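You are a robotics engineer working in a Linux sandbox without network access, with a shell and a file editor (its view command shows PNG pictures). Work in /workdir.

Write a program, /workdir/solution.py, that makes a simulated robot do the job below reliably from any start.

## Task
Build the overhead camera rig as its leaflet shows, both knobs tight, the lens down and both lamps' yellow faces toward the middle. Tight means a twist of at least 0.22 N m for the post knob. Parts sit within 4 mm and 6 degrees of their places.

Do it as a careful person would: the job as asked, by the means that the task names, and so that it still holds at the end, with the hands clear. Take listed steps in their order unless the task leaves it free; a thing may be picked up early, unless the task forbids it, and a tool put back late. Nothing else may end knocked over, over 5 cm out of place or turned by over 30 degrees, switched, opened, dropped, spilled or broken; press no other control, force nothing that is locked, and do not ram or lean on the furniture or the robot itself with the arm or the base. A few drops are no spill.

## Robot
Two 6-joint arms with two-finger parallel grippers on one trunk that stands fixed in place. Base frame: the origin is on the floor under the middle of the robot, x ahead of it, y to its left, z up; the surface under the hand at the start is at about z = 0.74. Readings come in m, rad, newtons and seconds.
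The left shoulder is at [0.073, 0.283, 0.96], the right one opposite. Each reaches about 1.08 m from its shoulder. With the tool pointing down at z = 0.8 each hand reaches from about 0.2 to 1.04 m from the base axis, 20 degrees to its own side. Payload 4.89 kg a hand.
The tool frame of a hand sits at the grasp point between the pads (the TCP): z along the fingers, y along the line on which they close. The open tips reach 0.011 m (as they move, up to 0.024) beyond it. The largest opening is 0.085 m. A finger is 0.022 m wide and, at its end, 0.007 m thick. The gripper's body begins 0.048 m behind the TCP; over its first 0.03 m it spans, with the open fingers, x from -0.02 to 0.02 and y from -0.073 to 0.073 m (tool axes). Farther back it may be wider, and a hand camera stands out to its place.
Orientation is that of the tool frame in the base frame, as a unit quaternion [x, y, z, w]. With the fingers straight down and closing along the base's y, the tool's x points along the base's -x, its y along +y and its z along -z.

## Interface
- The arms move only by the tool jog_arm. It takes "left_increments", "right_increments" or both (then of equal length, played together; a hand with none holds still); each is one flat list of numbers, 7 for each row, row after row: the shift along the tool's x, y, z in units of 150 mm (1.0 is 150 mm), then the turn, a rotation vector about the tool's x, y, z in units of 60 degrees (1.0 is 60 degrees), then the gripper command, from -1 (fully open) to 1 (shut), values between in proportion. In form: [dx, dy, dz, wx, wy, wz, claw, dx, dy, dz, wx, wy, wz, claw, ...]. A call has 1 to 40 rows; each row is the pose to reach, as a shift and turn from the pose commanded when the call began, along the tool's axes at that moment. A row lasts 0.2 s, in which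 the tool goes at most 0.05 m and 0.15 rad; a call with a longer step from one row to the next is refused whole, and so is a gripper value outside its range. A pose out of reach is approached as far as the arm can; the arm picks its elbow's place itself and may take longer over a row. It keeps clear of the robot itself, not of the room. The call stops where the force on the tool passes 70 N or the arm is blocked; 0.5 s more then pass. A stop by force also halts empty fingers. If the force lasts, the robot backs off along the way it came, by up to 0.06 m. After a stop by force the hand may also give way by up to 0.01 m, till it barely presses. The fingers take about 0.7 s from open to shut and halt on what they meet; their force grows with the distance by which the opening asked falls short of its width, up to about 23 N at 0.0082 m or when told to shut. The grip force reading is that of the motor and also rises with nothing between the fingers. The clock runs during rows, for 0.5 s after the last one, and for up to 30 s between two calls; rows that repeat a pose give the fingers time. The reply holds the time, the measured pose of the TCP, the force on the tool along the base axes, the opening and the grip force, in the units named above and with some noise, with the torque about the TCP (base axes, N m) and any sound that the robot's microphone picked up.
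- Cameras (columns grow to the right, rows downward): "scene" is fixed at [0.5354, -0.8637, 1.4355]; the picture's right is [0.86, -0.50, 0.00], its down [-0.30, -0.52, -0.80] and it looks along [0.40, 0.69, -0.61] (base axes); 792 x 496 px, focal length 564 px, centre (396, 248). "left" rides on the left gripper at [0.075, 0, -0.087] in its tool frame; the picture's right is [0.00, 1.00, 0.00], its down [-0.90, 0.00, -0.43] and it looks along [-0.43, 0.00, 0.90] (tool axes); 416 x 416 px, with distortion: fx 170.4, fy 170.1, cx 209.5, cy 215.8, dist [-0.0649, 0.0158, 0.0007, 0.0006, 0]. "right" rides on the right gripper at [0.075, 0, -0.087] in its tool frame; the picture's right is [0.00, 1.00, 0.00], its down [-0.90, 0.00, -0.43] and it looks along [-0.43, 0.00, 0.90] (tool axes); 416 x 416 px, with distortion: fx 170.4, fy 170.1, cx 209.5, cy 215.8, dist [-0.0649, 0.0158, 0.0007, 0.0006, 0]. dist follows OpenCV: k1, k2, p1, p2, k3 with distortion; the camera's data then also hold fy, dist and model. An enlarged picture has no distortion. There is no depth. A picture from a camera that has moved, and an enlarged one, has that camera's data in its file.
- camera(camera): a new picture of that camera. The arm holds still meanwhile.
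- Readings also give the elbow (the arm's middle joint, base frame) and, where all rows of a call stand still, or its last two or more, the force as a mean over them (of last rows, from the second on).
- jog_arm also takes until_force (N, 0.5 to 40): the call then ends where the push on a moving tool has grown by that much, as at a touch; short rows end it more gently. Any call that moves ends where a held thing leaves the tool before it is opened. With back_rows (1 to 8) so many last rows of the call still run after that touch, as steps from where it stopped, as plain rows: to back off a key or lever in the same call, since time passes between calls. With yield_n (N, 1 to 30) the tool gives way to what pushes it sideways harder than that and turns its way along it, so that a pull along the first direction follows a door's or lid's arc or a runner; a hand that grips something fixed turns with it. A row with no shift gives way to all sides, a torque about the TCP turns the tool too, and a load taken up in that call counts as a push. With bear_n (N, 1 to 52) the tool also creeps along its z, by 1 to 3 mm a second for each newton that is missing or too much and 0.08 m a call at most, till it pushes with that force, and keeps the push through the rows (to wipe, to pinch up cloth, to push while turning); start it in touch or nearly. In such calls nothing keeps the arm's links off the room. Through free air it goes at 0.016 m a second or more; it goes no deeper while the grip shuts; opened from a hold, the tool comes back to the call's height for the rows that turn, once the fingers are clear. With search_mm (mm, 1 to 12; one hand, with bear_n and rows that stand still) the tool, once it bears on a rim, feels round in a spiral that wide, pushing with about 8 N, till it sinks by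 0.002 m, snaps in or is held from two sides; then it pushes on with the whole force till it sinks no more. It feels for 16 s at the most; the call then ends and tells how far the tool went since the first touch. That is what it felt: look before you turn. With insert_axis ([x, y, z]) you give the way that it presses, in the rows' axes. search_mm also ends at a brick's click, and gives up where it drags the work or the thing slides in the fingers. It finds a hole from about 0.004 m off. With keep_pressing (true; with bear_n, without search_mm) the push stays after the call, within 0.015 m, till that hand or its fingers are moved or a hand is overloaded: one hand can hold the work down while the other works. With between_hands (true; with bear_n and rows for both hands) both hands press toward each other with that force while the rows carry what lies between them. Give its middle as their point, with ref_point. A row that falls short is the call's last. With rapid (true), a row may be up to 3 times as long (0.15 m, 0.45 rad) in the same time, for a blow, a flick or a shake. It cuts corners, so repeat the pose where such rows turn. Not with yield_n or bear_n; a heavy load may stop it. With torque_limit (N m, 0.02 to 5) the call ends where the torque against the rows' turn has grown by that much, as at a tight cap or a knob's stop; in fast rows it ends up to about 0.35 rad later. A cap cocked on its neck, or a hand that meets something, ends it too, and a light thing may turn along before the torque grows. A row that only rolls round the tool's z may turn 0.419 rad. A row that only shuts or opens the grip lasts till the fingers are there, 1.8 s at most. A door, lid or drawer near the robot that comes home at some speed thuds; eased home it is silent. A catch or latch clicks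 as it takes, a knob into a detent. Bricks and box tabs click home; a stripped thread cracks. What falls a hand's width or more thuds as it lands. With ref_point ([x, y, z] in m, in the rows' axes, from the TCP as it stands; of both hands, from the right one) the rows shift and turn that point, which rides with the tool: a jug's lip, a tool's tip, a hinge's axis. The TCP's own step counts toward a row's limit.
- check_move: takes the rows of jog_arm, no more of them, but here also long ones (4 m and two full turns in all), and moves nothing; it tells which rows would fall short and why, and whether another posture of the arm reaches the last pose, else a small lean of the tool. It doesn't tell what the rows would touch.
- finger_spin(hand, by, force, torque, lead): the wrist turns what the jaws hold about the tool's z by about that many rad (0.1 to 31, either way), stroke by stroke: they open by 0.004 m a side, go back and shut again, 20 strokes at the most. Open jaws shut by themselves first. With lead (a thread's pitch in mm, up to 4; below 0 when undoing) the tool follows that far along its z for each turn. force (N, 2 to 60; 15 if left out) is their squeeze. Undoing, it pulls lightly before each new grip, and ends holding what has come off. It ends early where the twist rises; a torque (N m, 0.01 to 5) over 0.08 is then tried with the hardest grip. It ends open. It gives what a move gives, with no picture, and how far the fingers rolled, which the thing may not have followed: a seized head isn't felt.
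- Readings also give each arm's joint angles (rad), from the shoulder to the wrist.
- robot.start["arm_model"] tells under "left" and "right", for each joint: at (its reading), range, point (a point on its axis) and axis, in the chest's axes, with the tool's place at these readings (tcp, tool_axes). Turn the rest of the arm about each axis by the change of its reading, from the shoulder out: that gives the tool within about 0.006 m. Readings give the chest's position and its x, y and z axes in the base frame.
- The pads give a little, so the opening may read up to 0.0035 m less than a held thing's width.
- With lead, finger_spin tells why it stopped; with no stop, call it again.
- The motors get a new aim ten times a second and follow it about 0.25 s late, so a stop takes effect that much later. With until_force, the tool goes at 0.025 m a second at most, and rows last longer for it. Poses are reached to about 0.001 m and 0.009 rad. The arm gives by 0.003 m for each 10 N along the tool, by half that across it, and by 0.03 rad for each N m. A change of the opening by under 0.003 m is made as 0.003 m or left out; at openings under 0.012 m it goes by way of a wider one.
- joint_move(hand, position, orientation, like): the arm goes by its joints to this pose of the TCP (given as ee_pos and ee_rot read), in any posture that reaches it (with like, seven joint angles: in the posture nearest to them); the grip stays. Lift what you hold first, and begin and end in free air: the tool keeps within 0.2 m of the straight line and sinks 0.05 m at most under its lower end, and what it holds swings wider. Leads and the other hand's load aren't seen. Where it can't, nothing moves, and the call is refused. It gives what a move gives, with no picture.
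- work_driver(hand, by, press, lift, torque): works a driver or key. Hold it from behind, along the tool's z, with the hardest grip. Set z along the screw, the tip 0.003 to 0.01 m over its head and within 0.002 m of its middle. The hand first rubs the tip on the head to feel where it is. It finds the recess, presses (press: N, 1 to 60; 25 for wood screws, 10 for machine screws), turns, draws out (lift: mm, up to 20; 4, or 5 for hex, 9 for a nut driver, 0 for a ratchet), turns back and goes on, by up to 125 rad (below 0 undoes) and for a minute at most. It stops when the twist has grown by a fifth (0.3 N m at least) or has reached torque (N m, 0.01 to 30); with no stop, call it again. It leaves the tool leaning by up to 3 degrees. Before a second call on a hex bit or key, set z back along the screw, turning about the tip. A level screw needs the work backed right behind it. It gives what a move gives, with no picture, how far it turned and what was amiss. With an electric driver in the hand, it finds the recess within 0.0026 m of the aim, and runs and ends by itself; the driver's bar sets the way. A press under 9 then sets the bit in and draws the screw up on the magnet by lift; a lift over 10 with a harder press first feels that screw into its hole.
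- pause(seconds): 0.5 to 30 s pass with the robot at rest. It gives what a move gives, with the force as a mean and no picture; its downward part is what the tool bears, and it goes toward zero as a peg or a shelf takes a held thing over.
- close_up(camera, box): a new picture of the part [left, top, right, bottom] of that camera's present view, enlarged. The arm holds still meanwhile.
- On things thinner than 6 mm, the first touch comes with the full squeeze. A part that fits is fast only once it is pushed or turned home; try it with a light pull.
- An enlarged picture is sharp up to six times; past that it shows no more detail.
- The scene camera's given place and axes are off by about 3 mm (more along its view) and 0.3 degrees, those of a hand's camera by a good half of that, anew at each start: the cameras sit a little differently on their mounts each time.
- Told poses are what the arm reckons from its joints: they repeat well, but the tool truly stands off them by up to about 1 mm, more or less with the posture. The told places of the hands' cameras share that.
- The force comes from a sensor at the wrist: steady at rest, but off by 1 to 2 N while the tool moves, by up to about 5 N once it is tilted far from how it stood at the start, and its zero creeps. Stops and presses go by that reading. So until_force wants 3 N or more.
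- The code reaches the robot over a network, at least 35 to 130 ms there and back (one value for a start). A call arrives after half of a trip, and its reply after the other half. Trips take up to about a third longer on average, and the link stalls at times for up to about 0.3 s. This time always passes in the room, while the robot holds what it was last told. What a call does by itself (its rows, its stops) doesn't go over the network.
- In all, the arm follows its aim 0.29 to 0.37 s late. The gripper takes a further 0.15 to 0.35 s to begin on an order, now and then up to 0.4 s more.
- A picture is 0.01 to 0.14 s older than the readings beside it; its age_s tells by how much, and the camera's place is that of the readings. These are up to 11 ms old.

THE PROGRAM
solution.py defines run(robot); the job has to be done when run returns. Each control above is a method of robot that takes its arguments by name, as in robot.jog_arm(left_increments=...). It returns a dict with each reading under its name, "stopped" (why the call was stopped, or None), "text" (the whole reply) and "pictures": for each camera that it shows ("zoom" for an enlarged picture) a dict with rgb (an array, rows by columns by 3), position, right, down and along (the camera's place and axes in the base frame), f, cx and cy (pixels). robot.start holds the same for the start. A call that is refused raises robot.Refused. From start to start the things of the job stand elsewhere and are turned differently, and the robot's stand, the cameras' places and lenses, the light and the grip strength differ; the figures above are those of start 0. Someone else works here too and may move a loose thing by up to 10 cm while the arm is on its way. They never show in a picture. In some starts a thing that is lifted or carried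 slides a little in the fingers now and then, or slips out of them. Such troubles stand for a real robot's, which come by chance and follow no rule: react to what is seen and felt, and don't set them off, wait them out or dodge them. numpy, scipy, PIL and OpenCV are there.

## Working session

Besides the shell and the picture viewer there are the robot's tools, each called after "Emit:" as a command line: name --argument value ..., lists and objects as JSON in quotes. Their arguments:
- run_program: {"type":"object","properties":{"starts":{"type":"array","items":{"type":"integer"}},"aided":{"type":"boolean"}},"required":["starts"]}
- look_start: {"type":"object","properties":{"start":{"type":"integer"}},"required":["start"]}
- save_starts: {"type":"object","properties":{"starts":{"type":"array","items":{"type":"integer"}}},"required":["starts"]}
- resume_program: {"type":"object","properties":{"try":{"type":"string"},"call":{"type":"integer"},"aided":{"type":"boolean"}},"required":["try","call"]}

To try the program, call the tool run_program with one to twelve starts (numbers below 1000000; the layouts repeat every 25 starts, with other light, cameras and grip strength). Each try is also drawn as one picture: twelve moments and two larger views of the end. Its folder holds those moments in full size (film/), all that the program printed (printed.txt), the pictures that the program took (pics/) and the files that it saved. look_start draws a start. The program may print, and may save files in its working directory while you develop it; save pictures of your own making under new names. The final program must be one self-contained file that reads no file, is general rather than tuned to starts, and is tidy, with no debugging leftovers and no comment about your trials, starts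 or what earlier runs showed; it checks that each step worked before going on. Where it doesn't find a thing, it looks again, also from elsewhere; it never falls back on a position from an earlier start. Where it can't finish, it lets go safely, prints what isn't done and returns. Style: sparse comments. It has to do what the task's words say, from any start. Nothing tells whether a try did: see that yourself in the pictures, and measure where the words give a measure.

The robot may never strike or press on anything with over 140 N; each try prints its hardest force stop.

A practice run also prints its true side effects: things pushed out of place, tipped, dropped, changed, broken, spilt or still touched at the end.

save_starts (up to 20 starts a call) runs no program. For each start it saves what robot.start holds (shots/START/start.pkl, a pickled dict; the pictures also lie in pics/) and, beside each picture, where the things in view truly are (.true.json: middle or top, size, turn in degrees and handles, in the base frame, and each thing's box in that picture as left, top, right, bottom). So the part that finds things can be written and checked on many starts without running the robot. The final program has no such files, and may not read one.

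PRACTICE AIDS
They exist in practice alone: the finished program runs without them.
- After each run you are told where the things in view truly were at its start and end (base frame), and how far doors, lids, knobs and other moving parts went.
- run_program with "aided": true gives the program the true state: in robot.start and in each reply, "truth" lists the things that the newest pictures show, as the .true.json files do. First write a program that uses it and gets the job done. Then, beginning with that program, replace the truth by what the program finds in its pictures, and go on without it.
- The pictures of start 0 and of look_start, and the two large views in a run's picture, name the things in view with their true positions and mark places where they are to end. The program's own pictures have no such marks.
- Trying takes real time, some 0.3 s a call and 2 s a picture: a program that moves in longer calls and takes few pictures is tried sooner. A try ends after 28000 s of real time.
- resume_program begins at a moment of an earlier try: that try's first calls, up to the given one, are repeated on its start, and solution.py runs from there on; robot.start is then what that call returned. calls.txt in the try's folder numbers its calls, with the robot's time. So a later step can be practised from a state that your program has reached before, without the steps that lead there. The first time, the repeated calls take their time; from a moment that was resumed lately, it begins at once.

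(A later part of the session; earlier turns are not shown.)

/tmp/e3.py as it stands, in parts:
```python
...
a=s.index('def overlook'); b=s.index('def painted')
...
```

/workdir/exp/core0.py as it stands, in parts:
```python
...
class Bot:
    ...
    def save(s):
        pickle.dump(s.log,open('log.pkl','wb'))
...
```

Emit:
run_program --starts '[125,126,132,133,134,135,136,137,138,148]'

```text
start 125: the program ran to its end; ended at 1566 s after 690 calls; force stops 0; side effects: none; picture: runs/046_start125/film.png
truly, at the start (base frame, m): rig base middle [0.876, -0.072, 0.76], turned -85.0 degrees; prop dish middle [1.042, -0.393, 0.756], turned 117.0 degrees; cross bar middle [0.734, -0.086, 0.754], turned -91.0 degrees; square post middle [0.822, 0.334, 0.75], turned -91.0 degrees; camera cradle middle [0.806, -0.387, 0.75], turned -137.0 degrees; pocket camera middle [0.671, -0.353, 0.766], turned -86.0 degrees; diffuser hood middle [0.778, 0.182, 0.756], turned -72.0 degrees; microphone middle [0.662, -0.257, 0.773], turned 29.0 degrees; video lamp middle [0.666, 0.125, 0.781], turned 129.0 degrees; microphone windscreen middle [0.851, -0.515, 0.761], turned -100.0 degrees; diffuser hood middle [0.666, 0.022, 0.756], turned -81.0 degrees; square post middle [0.76, 0.268, 0.75], turned -78.0 degrees; video lamp middle [0.773, 0.418, 0.781], turned -16.0 degrees; post knob middle [1.044, -0.184, 0.75], turned -145.0 degrees; post knob middle [1.08, -0.495, 0.75], turned 119.0 degrees
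truly, at the end (base frame, m): rig base middle [0.831, -0.061, 0.76], turned -84.0 degrees; prop dish middle [0.851, -0.059, 0.768], turned -177.0 degrees; cross bar middle [0.851, -0.059, 0.936], turned -84.0 degrees; square post middle [0.835, 0.091, 0.848], turned -86.0 degrees; camera cradle middle [0.851, -0.058, 0.942], turned -84.0 degrees; pocket camera middle [0.852, -0.058, 0.944], turned -84.0 degrees; diffuser hood middle [0.786, 0.041, 0.82], turned 6.0 degrees; microphone middle [0.861, -0.158, 0.965], turned 34.0 degrees; video lamp middle [0.807, -0.168, 0.793], turned -174.0 degrees; microphone windscreen middle [0.862, -0.157, 0.993], turned -80.0 degrees; diffuser hood middle [0.806, -0.169, 0.82], turned -175.0 degrees; square post middle [0.866, -0.208, 0.848], turned -177.0 degrees; video lamp middle [0.786, 0.04, 0.793], turned 6.0 degrees; post knob middle [0.866, -0.208, 0.942], turned -45.0 degrees; post knob middle [0.835, 0.091, 0.942], turned 104.0 degrees; artichoke fritter middle [0.677, 0.61, 0.758], turned -114.0 degrees
The rig is built.

start 126: the program ran to its end; ended at 1472 s after 659 calls; force stops 0; side effects: none; picture: runs/046_start126/film.png
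truly, at the start (base frame, m): rig base middle [0.862, -0.082, 0.76], turned -88.0 degrees; prop dish middle [1.064, -0.208, 0.756], turned 28.0 degrees; cross bar middle [0.677, -0.067, 0.754], turned -81.0 degrees; square post middle [0.74, 0.336, 0.75], turned -89.0 degrees; camera cradle middle [0.864, -0.378, 0.75], turned 40.0 degrees; pocket camera middle [0.68, -0.329, 0.766], turned 123.0 degrees; diffuser hood middle [0.673, 0.408, 0.756], turned 70.0 degrees; microphone middle [0.739, -0.51, 0.773], turned -148.0 degrees; video lamp middle [0.672, 0.239, 0.781], turned -118.0 degrees; microphone windscreen middle [0.712, -0.426, 0.761], turned 52.0 degrees; diffuser hood middle [0.871, 0.146, 0.756], turned -144.0 degrees; square post middle [0.831, 0.246, 0.75], turned -91.0 degrees; video lamp middle [0.927, 0.388, 0.781], turned -121.0 degrees; post knob middle [1.075, -0.318, 0.75], turned 174.0 degrees; post knob middle [1.085, -0.4, 0.75], turned -178.0 degrees; chili relish pot middle [0.677, 0.51, 0.758], turned -90.0 degrees
truly, at the end (base frame, m): rig base middle [0.823, -0.088, 0.76], turned -84.0 degrees; prop dish middle [0.844, -0.086, 0.768], turned 4.0 degrees; cross bar middle [0.843, -0.087, 0.936], turned -84.0 degrees; square post middle [0.827, 0.063, 0.848], turned -86.0 degrees; camera cradle middle [0.843, -0.087, 0.942], turned 97.0 degrees; pocket camera middle [0.842, -0.087, 0.944], turned -83.0 degrees; diffuser hood middle [0.777, 0.011, 0.82], turned 6.0 degrees; microphone middle [0.854, -0.187, 0.965], turned -127.0 degrees; video lamp middle [0.799, -0.197, 0.793], turned -174.0 degrees; microphone windscreen middle [0.854, -0.187, 0.993], turned 75.0 degrees; diffuser hood middle [0.799, -0.196, 0.82], turned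 -174.0 degrees; square post middle [0.859, -0.236, 0.848], turned 4.0 degrees; video lamp middle [0.778, 0.012, 0.793], turned 6.0 degrees; post knob middle [0.827, 0.063, 0.942], turned 167.0 degrees; post knob middle [0.859, -0.236, 0.942], turned 175.0 degrees; artichoke fritter middle [0.677, 0.61, 0.758], turned -114.0 degrees
The rig is built.

start 132: the program ran to its end; ended at 1650 s after 757 calls; force stops 0; side effects: none; picture: runs/046_start132/film.png
truly, at the start (base frame, m): rig base middle [0.834, -0.083, 0.76], turned -84.0 degrees; prop dish middle [1.005, -0.367, 0.756], turned -73.0 degrees; cross bar middle [0.707, -0.075, 0.754], turned -90.0 degrees; square post middle [0.725, 0.345, 0.75], turned -81.0 degrees; camera cradle middle [1.058, -0.186, 0.75], turned 128.0 degrees; pocket camera middle [0.78, -0.396, 0.766], turned 19.0 degrees; diffuser hood middle [0.859, 0.35, 0.756], turned -102.0 degrees; microphone middle [0.921, -0.348, 0.773], turned 90.0 degrees; video lamp middle [0.64, -0.021, 0.781], turned 167.0 degrees; microphone windscreen middle [0.667, -0.352, 0.761], turned 77.0 degrees; diffuser hood middle [0.779, 0.158, 0.756], turned 1.0 degrees; square post middle [0.909, 0.246, 0.75], turned -72.0 degrees; video lamp middle [0.671, 0.253, 0.781], turned -137.0 degrees; post knob middle [0.884, -0.408, 0.75], turned 159.0 degrees; post knob middle [0.82, -0.49, 0.75], turned 23.0 degrees; chili relish pot middle [0.677, 0.51, 0.758], turned -90.0 degrees
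truly, at the end (base frame, m): rig base middle [0.834, -0.083, 0.76], turned -84.0 degrees; prop dish middle [0.855, -0.081, 0.768], turned -21.0 degrees; cross bar middle [0.854, -0.08, 0.936], turned -83.0 degrees; square post middle [0.837, 0.068, 0.848], turned -86.0 degrees; camera cradle middle [0.855, -0.08, 0.942], turned -84.0 degrees; pocket camera middle [0.854, -0.08, 0.944], turned -84.0 degrees; diffuser hood middle [0.787, 0.017, 0.82], turned -173.0 degrees; microphone middle [0.865, -0.179, 0.965], turned 98.0 degrees; video lamp middle [0.811, -0.191, 0.793], turned -173.0 degrees; microphone windscreen middle [0.865, -0.179, 0.993], turned 83.0 degrees; diffuser hood middle [0.811, -0.191, 0.82], turned 7.0 degrees; square post middle [0.87, -0.23, 0.848], turned -86.0 degrees; video lamp middle [0.787, 0.017, 0.793], turned 7.0 degrees; post knob middle [0.837, 0.068, 0.942], turned 27.0 degrees; post knob middle [0.87, -0.23, 0.942], turned -42.0 degrees; artichoke fritter middle [0.677, 0.61, 0.758], turned -114.0 degrees
Trouble: the cradle is not where it was
Trouble: the knob has left the fingers
The rig is built.

start 133: the program ran to its end; ended at 1704 s after 799 calls; force stops 0; side effects: none; picture: runs/046_start133/film.png
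truly, at the start (base frame, m): rig base middle [0.861, -0.026, 0.76], turned -95.0 degrees; prop dish middle [1.076, -0.112, 0.756], turned 25.0 degrees; cross bar middle [0.707, -0.109, 0.754], turned -89.0 degrees; square post middle [0.791, 0.326, 0.75], turned -95.0 degrees; camera cradle middle [0.862, -0.3, 0.75], turned -117.0 degrees; pocket camera middle [0.631, -0.201, 0.766], turned 93.0 degrees; diffuser hood middle [0.944, 0.264, 0.756], turned 58.0 degrees; microphone middle [0.701, -0.389, 0.773], turned 24.0 degrees; video lamp middle [0.711, 0.154, 0.781], turned 37.0 degrees; microphone windscreen middle [0.914, -0.42, 0.761], turned 178.0 degrees; diffuser hood middle [0.8, 0.392, 0.756], turned 12.0 degrees; square post middle [0.803, 0.232, 0.75], turned -87.0 degrees; video lamp middle [0.644, 0.256, 0.781], turned -144.0 degrees; post knob middle [0.803, -0.418, 0.75], turned 85.0 degrees; post knob middle [1.034, -0.231, 0.75], turned -97.0 degrees; chili relish pot middle [0.677, 0.51, 0.758], turned -90.0 degrees
truly, at the end (base frame, m): rig base middle [0.831, -0.038, 0.76], turned -84.0 degrees; prop dish middle [0.852, -0.036, 0.768], turned 0.0 degrees; cross bar middle [0.851, -0.035, 0.936], turned -84.0 degrees; square post middle [0.866, -0.185, 0.848], turned -87.0 degrees; camera cradle middle [0.851, -0.035, 0.942], turned -84.0 degrees; diffuser hood middle [0.807, -0.145, 0.82], turned 5.0 degrees; microphone middle [0.861, -0.134, 0.965], turned 46.0 degrees; video lamp middle [0.786, 0.064, 0.793], turned 6.0 degrees; microphone windscreen middle [0.862, -0.134, 0.993], turned -161.0 degrees; diffuser hood middle [0.786, 0.063, 0.82], turned 6.0 degrees; square post middle [0.836, 0.113, 0.848], turned -87.0 degrees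; video lamp middle [0.807, -0.145, 0.793], turned -175.0 degrees; post knob middle [0.866, -0.185, 0.942], turned 106.0 degrees; post knob middle [0.836, 0.113, 0.942], turned 177.0 degrees; artichoke fritter middle [0.677, 0.61, 0.758], turned -114.0 degrees; chili relish pot middle [0.677, 0.51, 0.758], turned -90.0 degrees
Trouble: the knob has left the fingers
Trouble: the camera does not show in the fingers
The rig is built.

start 134: the program ran to its end; ended at 1668 s after 738 calls; force stops 0; side effects: none; picture: runs/046_start134/film.png
truly, at the start (base frame, m): rig base middle [0.857, -0.075, 0.76], turned -90.0 degrees; prop dish middle [0.931, -0.322, 0.756], turned -9.0 degrees; cross bar middle [0.733, -0.066, 0.754], turned -86.0 degrees; square post middle [0.791, 0.316, 0.75], turned -88.0 degrees; camera cradle middle [0.825, -0.371, 0.75], turned -96.0 degrees; pocket camera middle [0.685, -0.387, 0.766], turned 149.0 degrees; diffuser hood middle [0.76, 0.405, 0.756], turned 25.0 degrees; microphone middle [0.68, -0.479, 0.773], turned -105.0 degrees; video lamp middle [0.64, -0.054, 0.781], turned -121.0 degrees; microphone windscreen middle [1.042, -0.348, 0.761], turned -142.0 degrees; diffuser hood middle [0.649, 0.032, 0.756], turned 163.0 degrees; square post middle [0.741, 0.2, 0.75], turned -58.0 degrees; video lamp middle [0.907, 0.173, 0.781], turned -82.0 degrees; post knob middle [1.024, -0.457, 0.75], turned 24.0 degrees; post knob middle [0.993, -0.21, 0.75], turned 24.0 degrees; chili relish pot middle [0.677, 0.51, 0.758], turned -90.0 degrees
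truly, at the end (base frame, m): rig base middle [0.82, -0.051, 0.76], turned -90.0 degrees; prop dish middle [0.842, -0.051, 0.768], turned 7.0 degrees; cross bar middle [0.84, -0.052, 0.936], turned -89.0 degrees; square post middle [0.84, 0.099, 0.848], turned -92.0 degrees; camera cradle middle [0.841, -0.052, 0.942], turned 91.0 degrees; pocket camera middle [0.84, -0.052, 0.944], turned -89.0 degrees; diffuser hood middle [0.785, 0.053, 0.82], turned 0.0 degrees; microphone middle [0.841, -0.152, 0.965], turned -74.0 degrees; video lamp middle [0.786, -0.156, 0.793], turned -180.0 degrees; microphone windscreen middle [0.84, -0.151, 0.993], turned -125.0 degrees; diffuser hood middle [0.786, -0.156, 0.82], turned -180.0 degrees; square post middle [0.841, -0.201, 0.848], turned -92.0 degrees; video lamp middle [0.785, 0.053, 0.793], turned 0.0 degrees; post knob middle [0.841, -0.201, 0.942], turned 95.0 degrees; post knob middle [0.84, 0.099, 0.942], turned 18.0 degrees; artichoke fritter middle [0.677, 0.61, 0.758], turned -114.0 degrees
Trouble: the post has left the fingers
The rig is built.

start 135: the program ran to its end; ended at 1664 s after 748 calls; force stops 0; side effects: none; picture: runs/046_start135/film.png
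truly, at the start (base frame, m): rig base middle [0.858, -0.068, 0.76], turned -91.0 degrees; prop dish middle [0.806, -0.315, 0.756], turned -171.0 degrees; cross bar middle [0.715, -0.043, 0.754], turned -90.0 degrees; square post middle [0.719, 0.36, 0.75], turned -100.0 degrees; camera cradle middle [1.032, -0.143, 0.75], turned -36.0 degrees; pocket camera middle [0.671, -0.341, 0.766], turned -49.0 degrees; diffuser hood middle [0.88, 0.299, 0.756], turned 86.0 degrees; microphone middle [1.014, -0.37, 0.773], turned -95.0 degrees; video lamp middle [0.922, 0.176, 0.781], turned -27.0 degrees; microphone windscreen middle [0.953, -0.496, 0.761], turned 130.0 degrees; diffuser hood middle [0.739, 0.187, 0.756], turned 160.0 degrees; square post middle [0.746, 0.28, 0.75], turned -83.0 degrees; video lamp middle [0.646, -0.104, 0.781], turned 82.0 degrees; post knob middle [0.924, -0.339, 0.75], turned 14.0 degrees; post knob middle [0.732, -0.463, 0.75], turned -113.0 degrees; chili relish pot middle [0.677, 0.51, 0.758], turned -90.0 degrees
truly, at the end (base frame, m): rig base middle [0.822, -0.051, 0.76], turned -90.0 degrees; prop dish middle [0.842, -0.051, 0.768], turned -142.0 degrees; cross bar middle [0.842, -0.051, 0.936], turned -90.0 degrees; square post middle [0.842, 0.099, 0.848], turned -92.0 degrees; camera cradle middle [0.842, -0.052, 0.942], turned -90.0 degrees; pocket camera middle [0.842, -0.051, 0.944], turned -90.0 degrees; diffuser hood middle [0.787, 0.054, 0.82], turned 0.0 degrees; microphone middle [0.842, -0.152, 0.965], turned -80.0 degrees; video lamp middle [0.787, 0.054, 0.793], turned 0.0 degrees; microphone windscreen middle [0.843, -0.152, 0.993], turned 161.0 degrees; diffuser hood middle [0.786, -0.156, 0.82], turned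 180.0 degrees; square post middle [0.842, -0.201, 0.848], turned -92.0 degrees; video lamp middle [0.787, -0.156, 0.793], turned 180.0 degrees; post knob middle [0.842, 0.098, 0.942], turned 22.0 degrees; post knob middle [0.842, -0.201, 0.942], turned -45.0 degrees; artichoke fritter middle [0.677, 0.61, 0.758], turned -114.0 degrees
Trouble: the fingers met something
The rig is built.

start 136: the program ran to its end; ended at 1823 s after 816 calls; force stops 0; side effects: none; picture: runs/046_start136/film.png
truly, at the start (base frame, m): rig base middle [1.008, -0.102, 0.76], turned 179.0 degrees; prop dish middle [0.965, -0.277, 0.756], turned -164.0 degrees; cross bar middle [0.708, -0.035, 0.754], turned -80.0 degrees; square post middle [0.806, 0.37, 0.75], turned -91.0 degrees; camera cradle middle [0.787, -0.305, 0.75], turned -90.0 degrees; pocket camera middle [0.689, -0.293, 0.766], turned 48.0 degrees; diffuser hood middle [0.907, 0.226, 0.756], turned 69.0 degrees; microphone middle [0.668, -0.393, 0.773], turned 64.0 degrees; video lamp middle [0.668, 0.255, 0.781], turned -161.0 degrees; microphone windscreen middle [0.891, -0.388, 0.761], turned 122.0 degrees; diffuser hood middle [0.884, 0.089, 0.756], turned -85.0 degrees; square post middle [0.858, 0.292, 0.75], turned -94.0 degrees; video lamp middle [0.937, 0.426, 0.781], turned -125.0 degrees; post knob middle [0.865, -0.235, 0.75], turned -48.0 degrees; post knob middle [1.067, -0.255, 0.75], turned 81.0 degrees; chili relish pot middle [0.677, 0.56, 0.758], turned -90.0 degrees
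truly, at the end (base frame, m): rig base middle [0.796, -0.043, 0.76], turned 96.0 degrees; prop dish middle [0.777, -0.044, 0.768], turned -143.0 degrees; cross bar middle [0.777, -0.045, 0.936], turned 96.0 degrees; square post middle [0.792, -0.194, 0.848], turned -176.0 degrees; camera cradle middle [0.777, -0.045, 0.942], turned 96.0 degrees; pocket camera middle [0.777, -0.045, 0.944], turned 97.0 degrees; diffuser hood middle [0.842, -0.144, 0.82], turned 7.0 degrees; microphone middle [0.766, 0.054, 0.965], turned 100.0 degrees; video lamp middle [0.842, -0.144, 0.793], turned -174.0 degrees; microphone windscreen middle [0.767, 0.054, 0.993], turned 144.0 degrees; diffuser hood middle [0.82, 0.066, 0.82], turned -174.0 degrees; square post middle [0.761, 0.104, 0.848], turned -86.0 degrees; video lamp middle [0.82, 0.066, 0.793], turned 6.0 degrees; post knob middle [0.792, -0.194, 0.942], turned -78.0 degrees; post knob middle [0.761, 0.104, 0.942], turned 61.0 degrees; chili relish pot middle [0.677, 0.56, 0.758], turned -90.0 degrees
Trouble: the base is not where it was
Trouble: the post has left the fingers
The rig is built.

start 137: the program ran to its end; ended at 1967 s after 835 calls; force stops 0; side effects: none; picture: runs/046_start137/film.png
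truly, at the start (base frame, m): rig base middle [0.891, -0.183, 0.76], turned -98.0 degrees; prop dish middle [1.072, -0.476, 0.756], turned 5.0 degrees; cross bar middle [0.709, -0.182, 0.754], turned -89.0 degrees; square post middle [0.794, 0.235, 0.75], turned -96.0 degrees; camera cradle middle [0.799, -0.476, 0.75], turned -116.0 degrees; pocket camera middle [1.123, -0.351, 0.766], turned 86.0 degrees; diffuser hood middle [0.947, 0.074, 0.756], turned 0.0 degrees; microphone middle [0.669, -0.555, 0.773], turned 33.0 degrees; video lamp middle [0.728, 0.11, 0.781], turned -158.0 degrees; microphone windscreen middle [0.849, -0.602, 0.761], turned 10.0 degrees; diffuser hood middle [0.79, 0.329, 0.756], turned -69.0 degrees; square post middle [0.804, 0.182, 0.75], turned -88.0 degrees; video lamp middle [0.823, 0.12, 0.781], turned 128.0 degrees; post knob middle [0.662, -0.463, 0.75], turned -87.0 degrees; post knob middle [0.965, -0.551, 0.75], turned 1.0 degrees; chili relish pot middle [0.677, 0.41, 0.758], turned -90.0 degrees
truly, at the end (base frame, m): rig base middle [0.765, -0.16, 0.76], turned -96.0 degrees; prop dish middle [0.786, -0.162, 0.768], turned 14.0 degrees; cross bar middle [0.785, -0.163, 0.936], turned -96.0 degrees; square post middle [0.769, -0.312, 0.848], turned -99.0 degrees; camera cradle middle [0.784, -0.163, 0.942], turned -96.0 degrees; pocket camera middle [1.184, -0.338, 0.766], turned 87.0 degrees; diffuser hood middle [0.72, -0.26, 0.82], turned -6.0 degrees; microphone middle [0.669, -0.555, 0.773], turned 33.0 degrees; video lamp middle [0.72, -0.261, 0.793], turned 174.0 degrees; microphone windscreen middle [0.849, -0.602, 0.761], turned 10.0 degrees; diffuser hood middle [0.743, -0.052, 0.82], turned -6.0 degrees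; square post middle [0.802, -0.014, 0.848], turned -98.0 degrees; video lamp middle [0.742, -0.052, 0.793], turned -6.0 degrees; post knob middle [0.769, -0.312, 0.942], turned -59.0 degrees; post knob middle [0.801, -0.014, 0.942], turned -61.0 degrees; artichoke fritter middle [0.677, 0.58, 0.758], turned -73.0 degrees
Trouble: the camera is not where it was
Trouble: the camera cannot be taken as it lies
Trouble: the camera cannot be taken as it lies
Trouble: the camera cannot be taken as it lies
Trouble: the camera cannot be taken as it lies
Trouble: the camera cannot be taken as it lies
Trouble: the camera cannot be taken as it lies
Not done: camera, microphone, windscreen

start 138: the program ran to its end; ended at 1503 s after 624 calls; force stops 0; side effects: none; picture: runs/046_start138/film.png
truly, at the start (base frame, m): rig base middle [0.846, -0.156, 0.76], turned -86.0 degrees; prop dish middle [1.003, -0.393, 0.756], turned -122.0 degrees; cross bar middle [0.714, -0.144, 0.754], turned -89.0 degrees; square post middle [0.871, 0.241, 0.75], turned -74.0 degrees; camera cradle middle [0.778, -0.489, 0.75], turned -168.0 degrees; pocket camera middle [0.704, -0.38, 0.766], turned -7.0 degrees; diffuser hood middle [0.97, 0.085, 0.756], turned 46.0 degrees; microphone middle [0.689, -0.596, 0.773], turned -21.0 degrees; video lamp middle [0.637, -0.094, 0.781], turned 17.0 degrees; microphone windscreen middle [0.94, -0.576, 0.761], turned 92.0 degrees; diffuser hood middle [0.756, 0.078, 0.756], turned -88.0 degrees; square post middle [0.713, 0.172, 0.75], turned -92.0 degrees; video lamp middle [0.659, 0.079, 0.781], turned -84.0 degrees; post knob middle [0.903, -0.517, 0.75], turned 6.0 degrees; post knob middle [0.828, -0.597, 0.75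], turned -128.0 degrees
truly, at the end (base frame, m): rig base middle [0.793, -0.151, 0.76], turned -84.0 degrees; prop dish middle [0.813, -0.149, 0.768], turned -86.0 degrees; cross bar middle [0.814, -0.149, 0.936], turned -84.0 degrees; square post middle [0.828, -0.298, 0.848], turned -86.0 degrees; camera cradle middle [0.814, -0.149, 0.942], turned -84.0 degrees; pocket camera middle [0.814, -0.148, 0.944], turned -84.0 degrees; diffuser hood middle [0.748, -0.05, 0.82], turned 7.0 degrees; microphone middle [0.824, -0.248, 0.965], turned 15.0 degrees; video lamp middle [0.747, -0.05, 0.793], turned 7.0 degrees; microphone windscreen middle [0.823, -0.248, 0.993], turned 112.0 degrees; diffuser hood middle [0.769, -0.259, 0.82], turned -174.0 degrees; square post middle [0.797, 0.0, 0.848], turned -86.0 degrees; video lamp middle [0.769, -0.259, 0.793], turned -174.0 degrees; post knob middle [0.828, -0.299, 0.942], turned -40.0 degrees; post knob middle [0.797, 0.0, 0.942], turned -113.0 degrees; artichoke fritter middle [0.677, 0.58, 0.758], turned -73.0 degrees
The rig is built.

start 148: the program ran to its end; ended at 1612 s after 682 calls; force stops 0; side effects: none; picture: runs/046_start148/film.png
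truly, at the start (base frame, m): rig base middle [0.917, -0.077, 0.76], turned 93.0 degrees; prop dish middle [1.035, -0.332, 0.756], turned 17.0 degrees; cross bar middle [0.78, -0.121, 0.754], turned -87.0 degrees; square post middle [0.82, 0.276, 0.75], turned -88.0 degrees; camera cradle middle [0.702, -0.512, 0.75], turned 76.0 degrees; pocket camera middle [0.696, -0.339, 0.766], turned -98.0 degrees; diffuser hood middle [0.916, 0.337, 0.756], turned 99.0 degrees; microphone middle [0.938, -0.527, 0.773], turned -9.0 degrees; video lamp middle [0.732, 0.176, 0.781], turned 5.0 degrees; microphone windscreen middle [0.87, -0.547, 0.761], turned 49.0 degrees; diffuser hood middle [0.835, 0.156, 0.756], turned -165.0 degrees; square post middle [0.855, 0.222, 0.75], turned -90.0 degrees; video lamp middle [0.694, 0.101, 0.781], turned 71.0 degrees; post knob middle [0.912, -0.357, 0.75], turned -102.0 degrees; post knob middle [0.836, -0.425, 0.75], turned 32.0 degrees; chili relish pot middle [0.727, 0.46, 0.758], turned -90.0 degrees
truly, at the end (base frame, m): rig base middle [0.863, -0.08, 0.76], turned 96.0 degrees; prop dish middle [0.843, -0.081, 0.768], turned 82.0 degrees; cross bar middle [0.843, -0.083, 0.936], turned 96.0 degrees; square post middle [0.858, -0.231, 0.848], turned -176.0 degrees; camera cradle middle [0.843, -0.082, 0.942], turned -84.0 degrees; pocket camera middle [0.842, -0.082, 0.944], turned 96.0 degrees; diffuser hood middle [0.887, 0.028, 0.82], turned -174.0 degrees; microphone middle [0.832, 0.016, 0.965], turned 27.0 degrees; video lamp middle [0.887, 0.028, 0.793], turned 6.0 degrees; microphone windscreen middle [0.832, 0.016, 0.993], turned 86.0 degrees; diffuser hood middle [0.908, -0.181, 0.82], turned -175.0 degrees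; square post middle [0.828, 0.067, 0.848], turned -86.0 degrees; video lamp middle [0.908, -0.181, 0.793], turned -174.0 degrees; post knob middle [0.828, 0.067, 0.942], turned -149.0 degrees; post knob middle [0.858, -0.231, 0.942], turned 67.0 degrees; artichoke fritter middle [0.727, 0.63, 0.758], turned -73.0 degrees
The rig is built.
```

View /workdir/runs/046_start133/film.png

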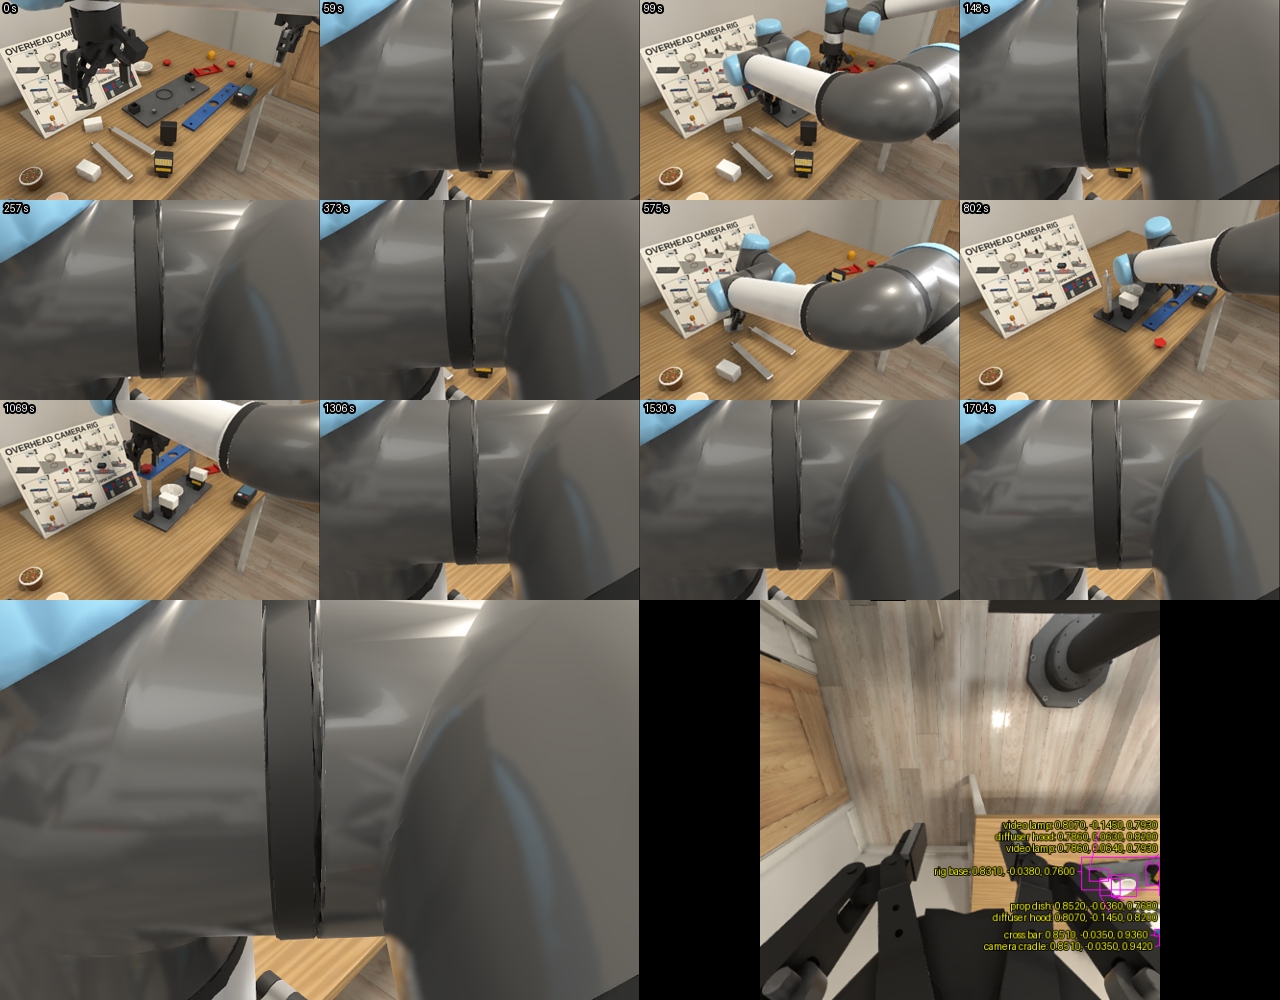

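View /workdir/runs/046_start137/film.png

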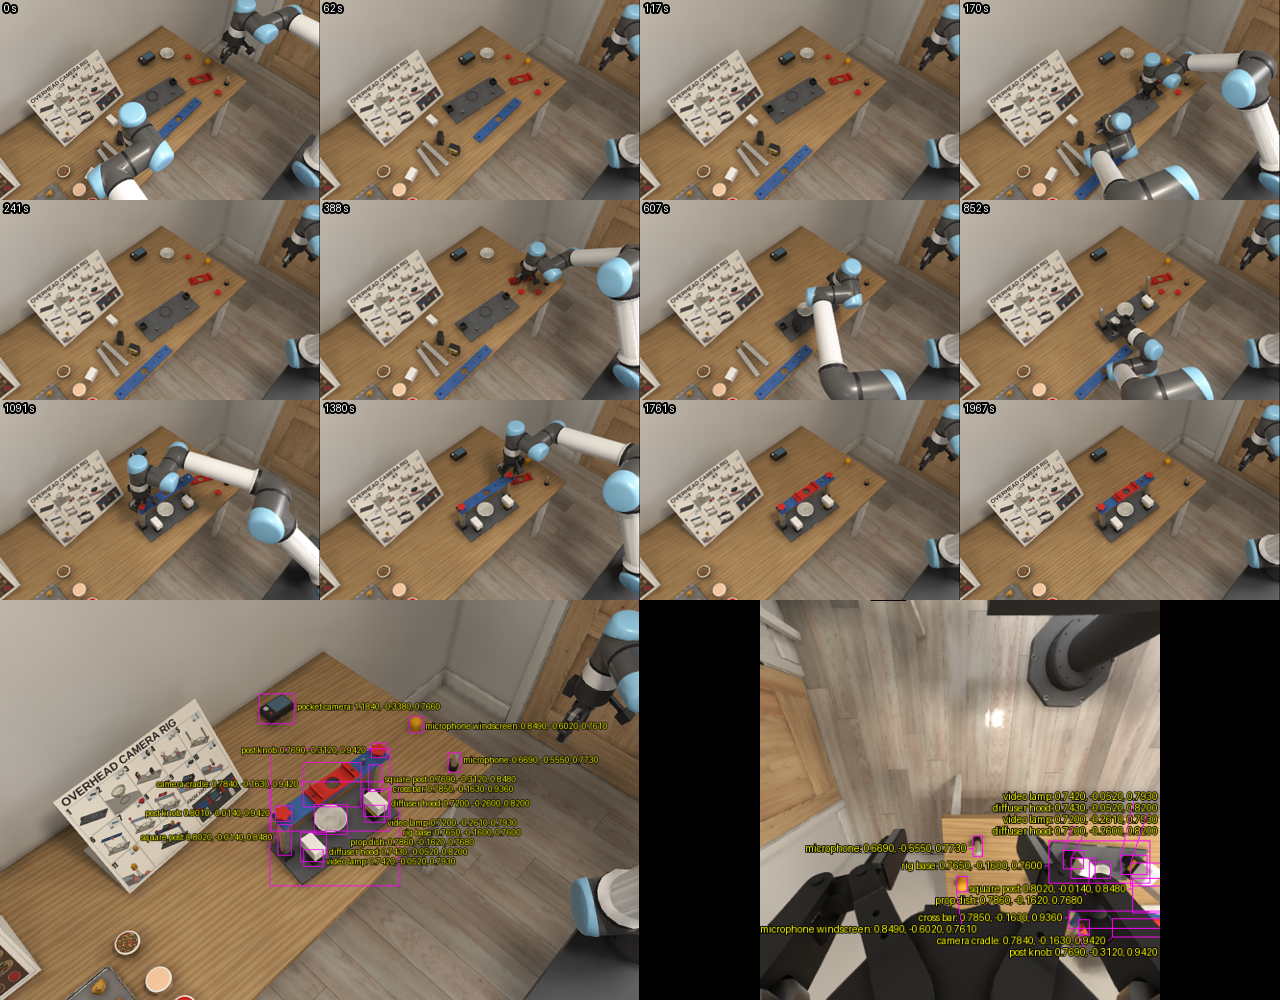

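```bash
cd /workdir; ls runs/046_start133 | head; ls runs/046_start133/film | head -20; ls runs/046_start133/pics | tail -8; cat runs/046_start133/printed.txt | head
```

```text
calls.txt
film
film.png
pics
printed.txt
solution.py
00_0s.png
01_59s.png
02_99s.png
03_148s.png
04_257s.png
05_373s.png
06_575s.png
07_802s.png
08_1069s.png
09_1306s.png
10_1530s.png
11_1704s.png
842_zoom.json
842_zoom.png
844_zoom.json
844_zoom.png
853_zoom.json
853_zoom.png
855_zoom.json
855_zoom.png
Trouble: the knob has left the fingers
Trouble: the camera does not show in the fingers
The rig is built.
```

```bash
cd /workdir && ls runs/046_start133/pics/*.png | tail -30 | xargs -n1 basename | tr '\n' ' '; python3 - <<'E'
from PIL import Image, ImageDraw
import glob,os
fs=sorted(glob.glob('/workdir/runs/046_start133/pics/*.png'),key=lambda f:int(os.path.basename(f).split('_')[0]))[-30:]
W=Image.new('RGB',(6*260,5*220))
for k,f in enumerate(fs):
    im=Image.open(f).convert('RGB'); im.thumbnail((260,220)); ImageDraw.Draw(im).text((2,2),os.path.basename(f),fill=(255,255,0)); W.paste(im,(k%6*260,k//6*220))
W.save('/tmp/a.png')
E
```

```text
758_zoom.png 760_zoom.png 762_zoom.png 764_zoom.png 766_zoom.png 773_zoom.png 775_zoom.png 777_zoom.png 785_zoom.png 787_zoom.png 791_zoom.png 793_zoom.png 795_zoom.png 797_zoom.png 799_zoom.png 807_zoom.png 809_zoom.png 811_zoom.png 818_zoom.png 820_zoom.png 824_zoom.png 826_zoom.png 828_zoom.png 830_zoom.png 832_zoom.png 840_zoom.png 842_zoom.png 844_zoom.png 853_zoom.png 855_zoom.png 
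```

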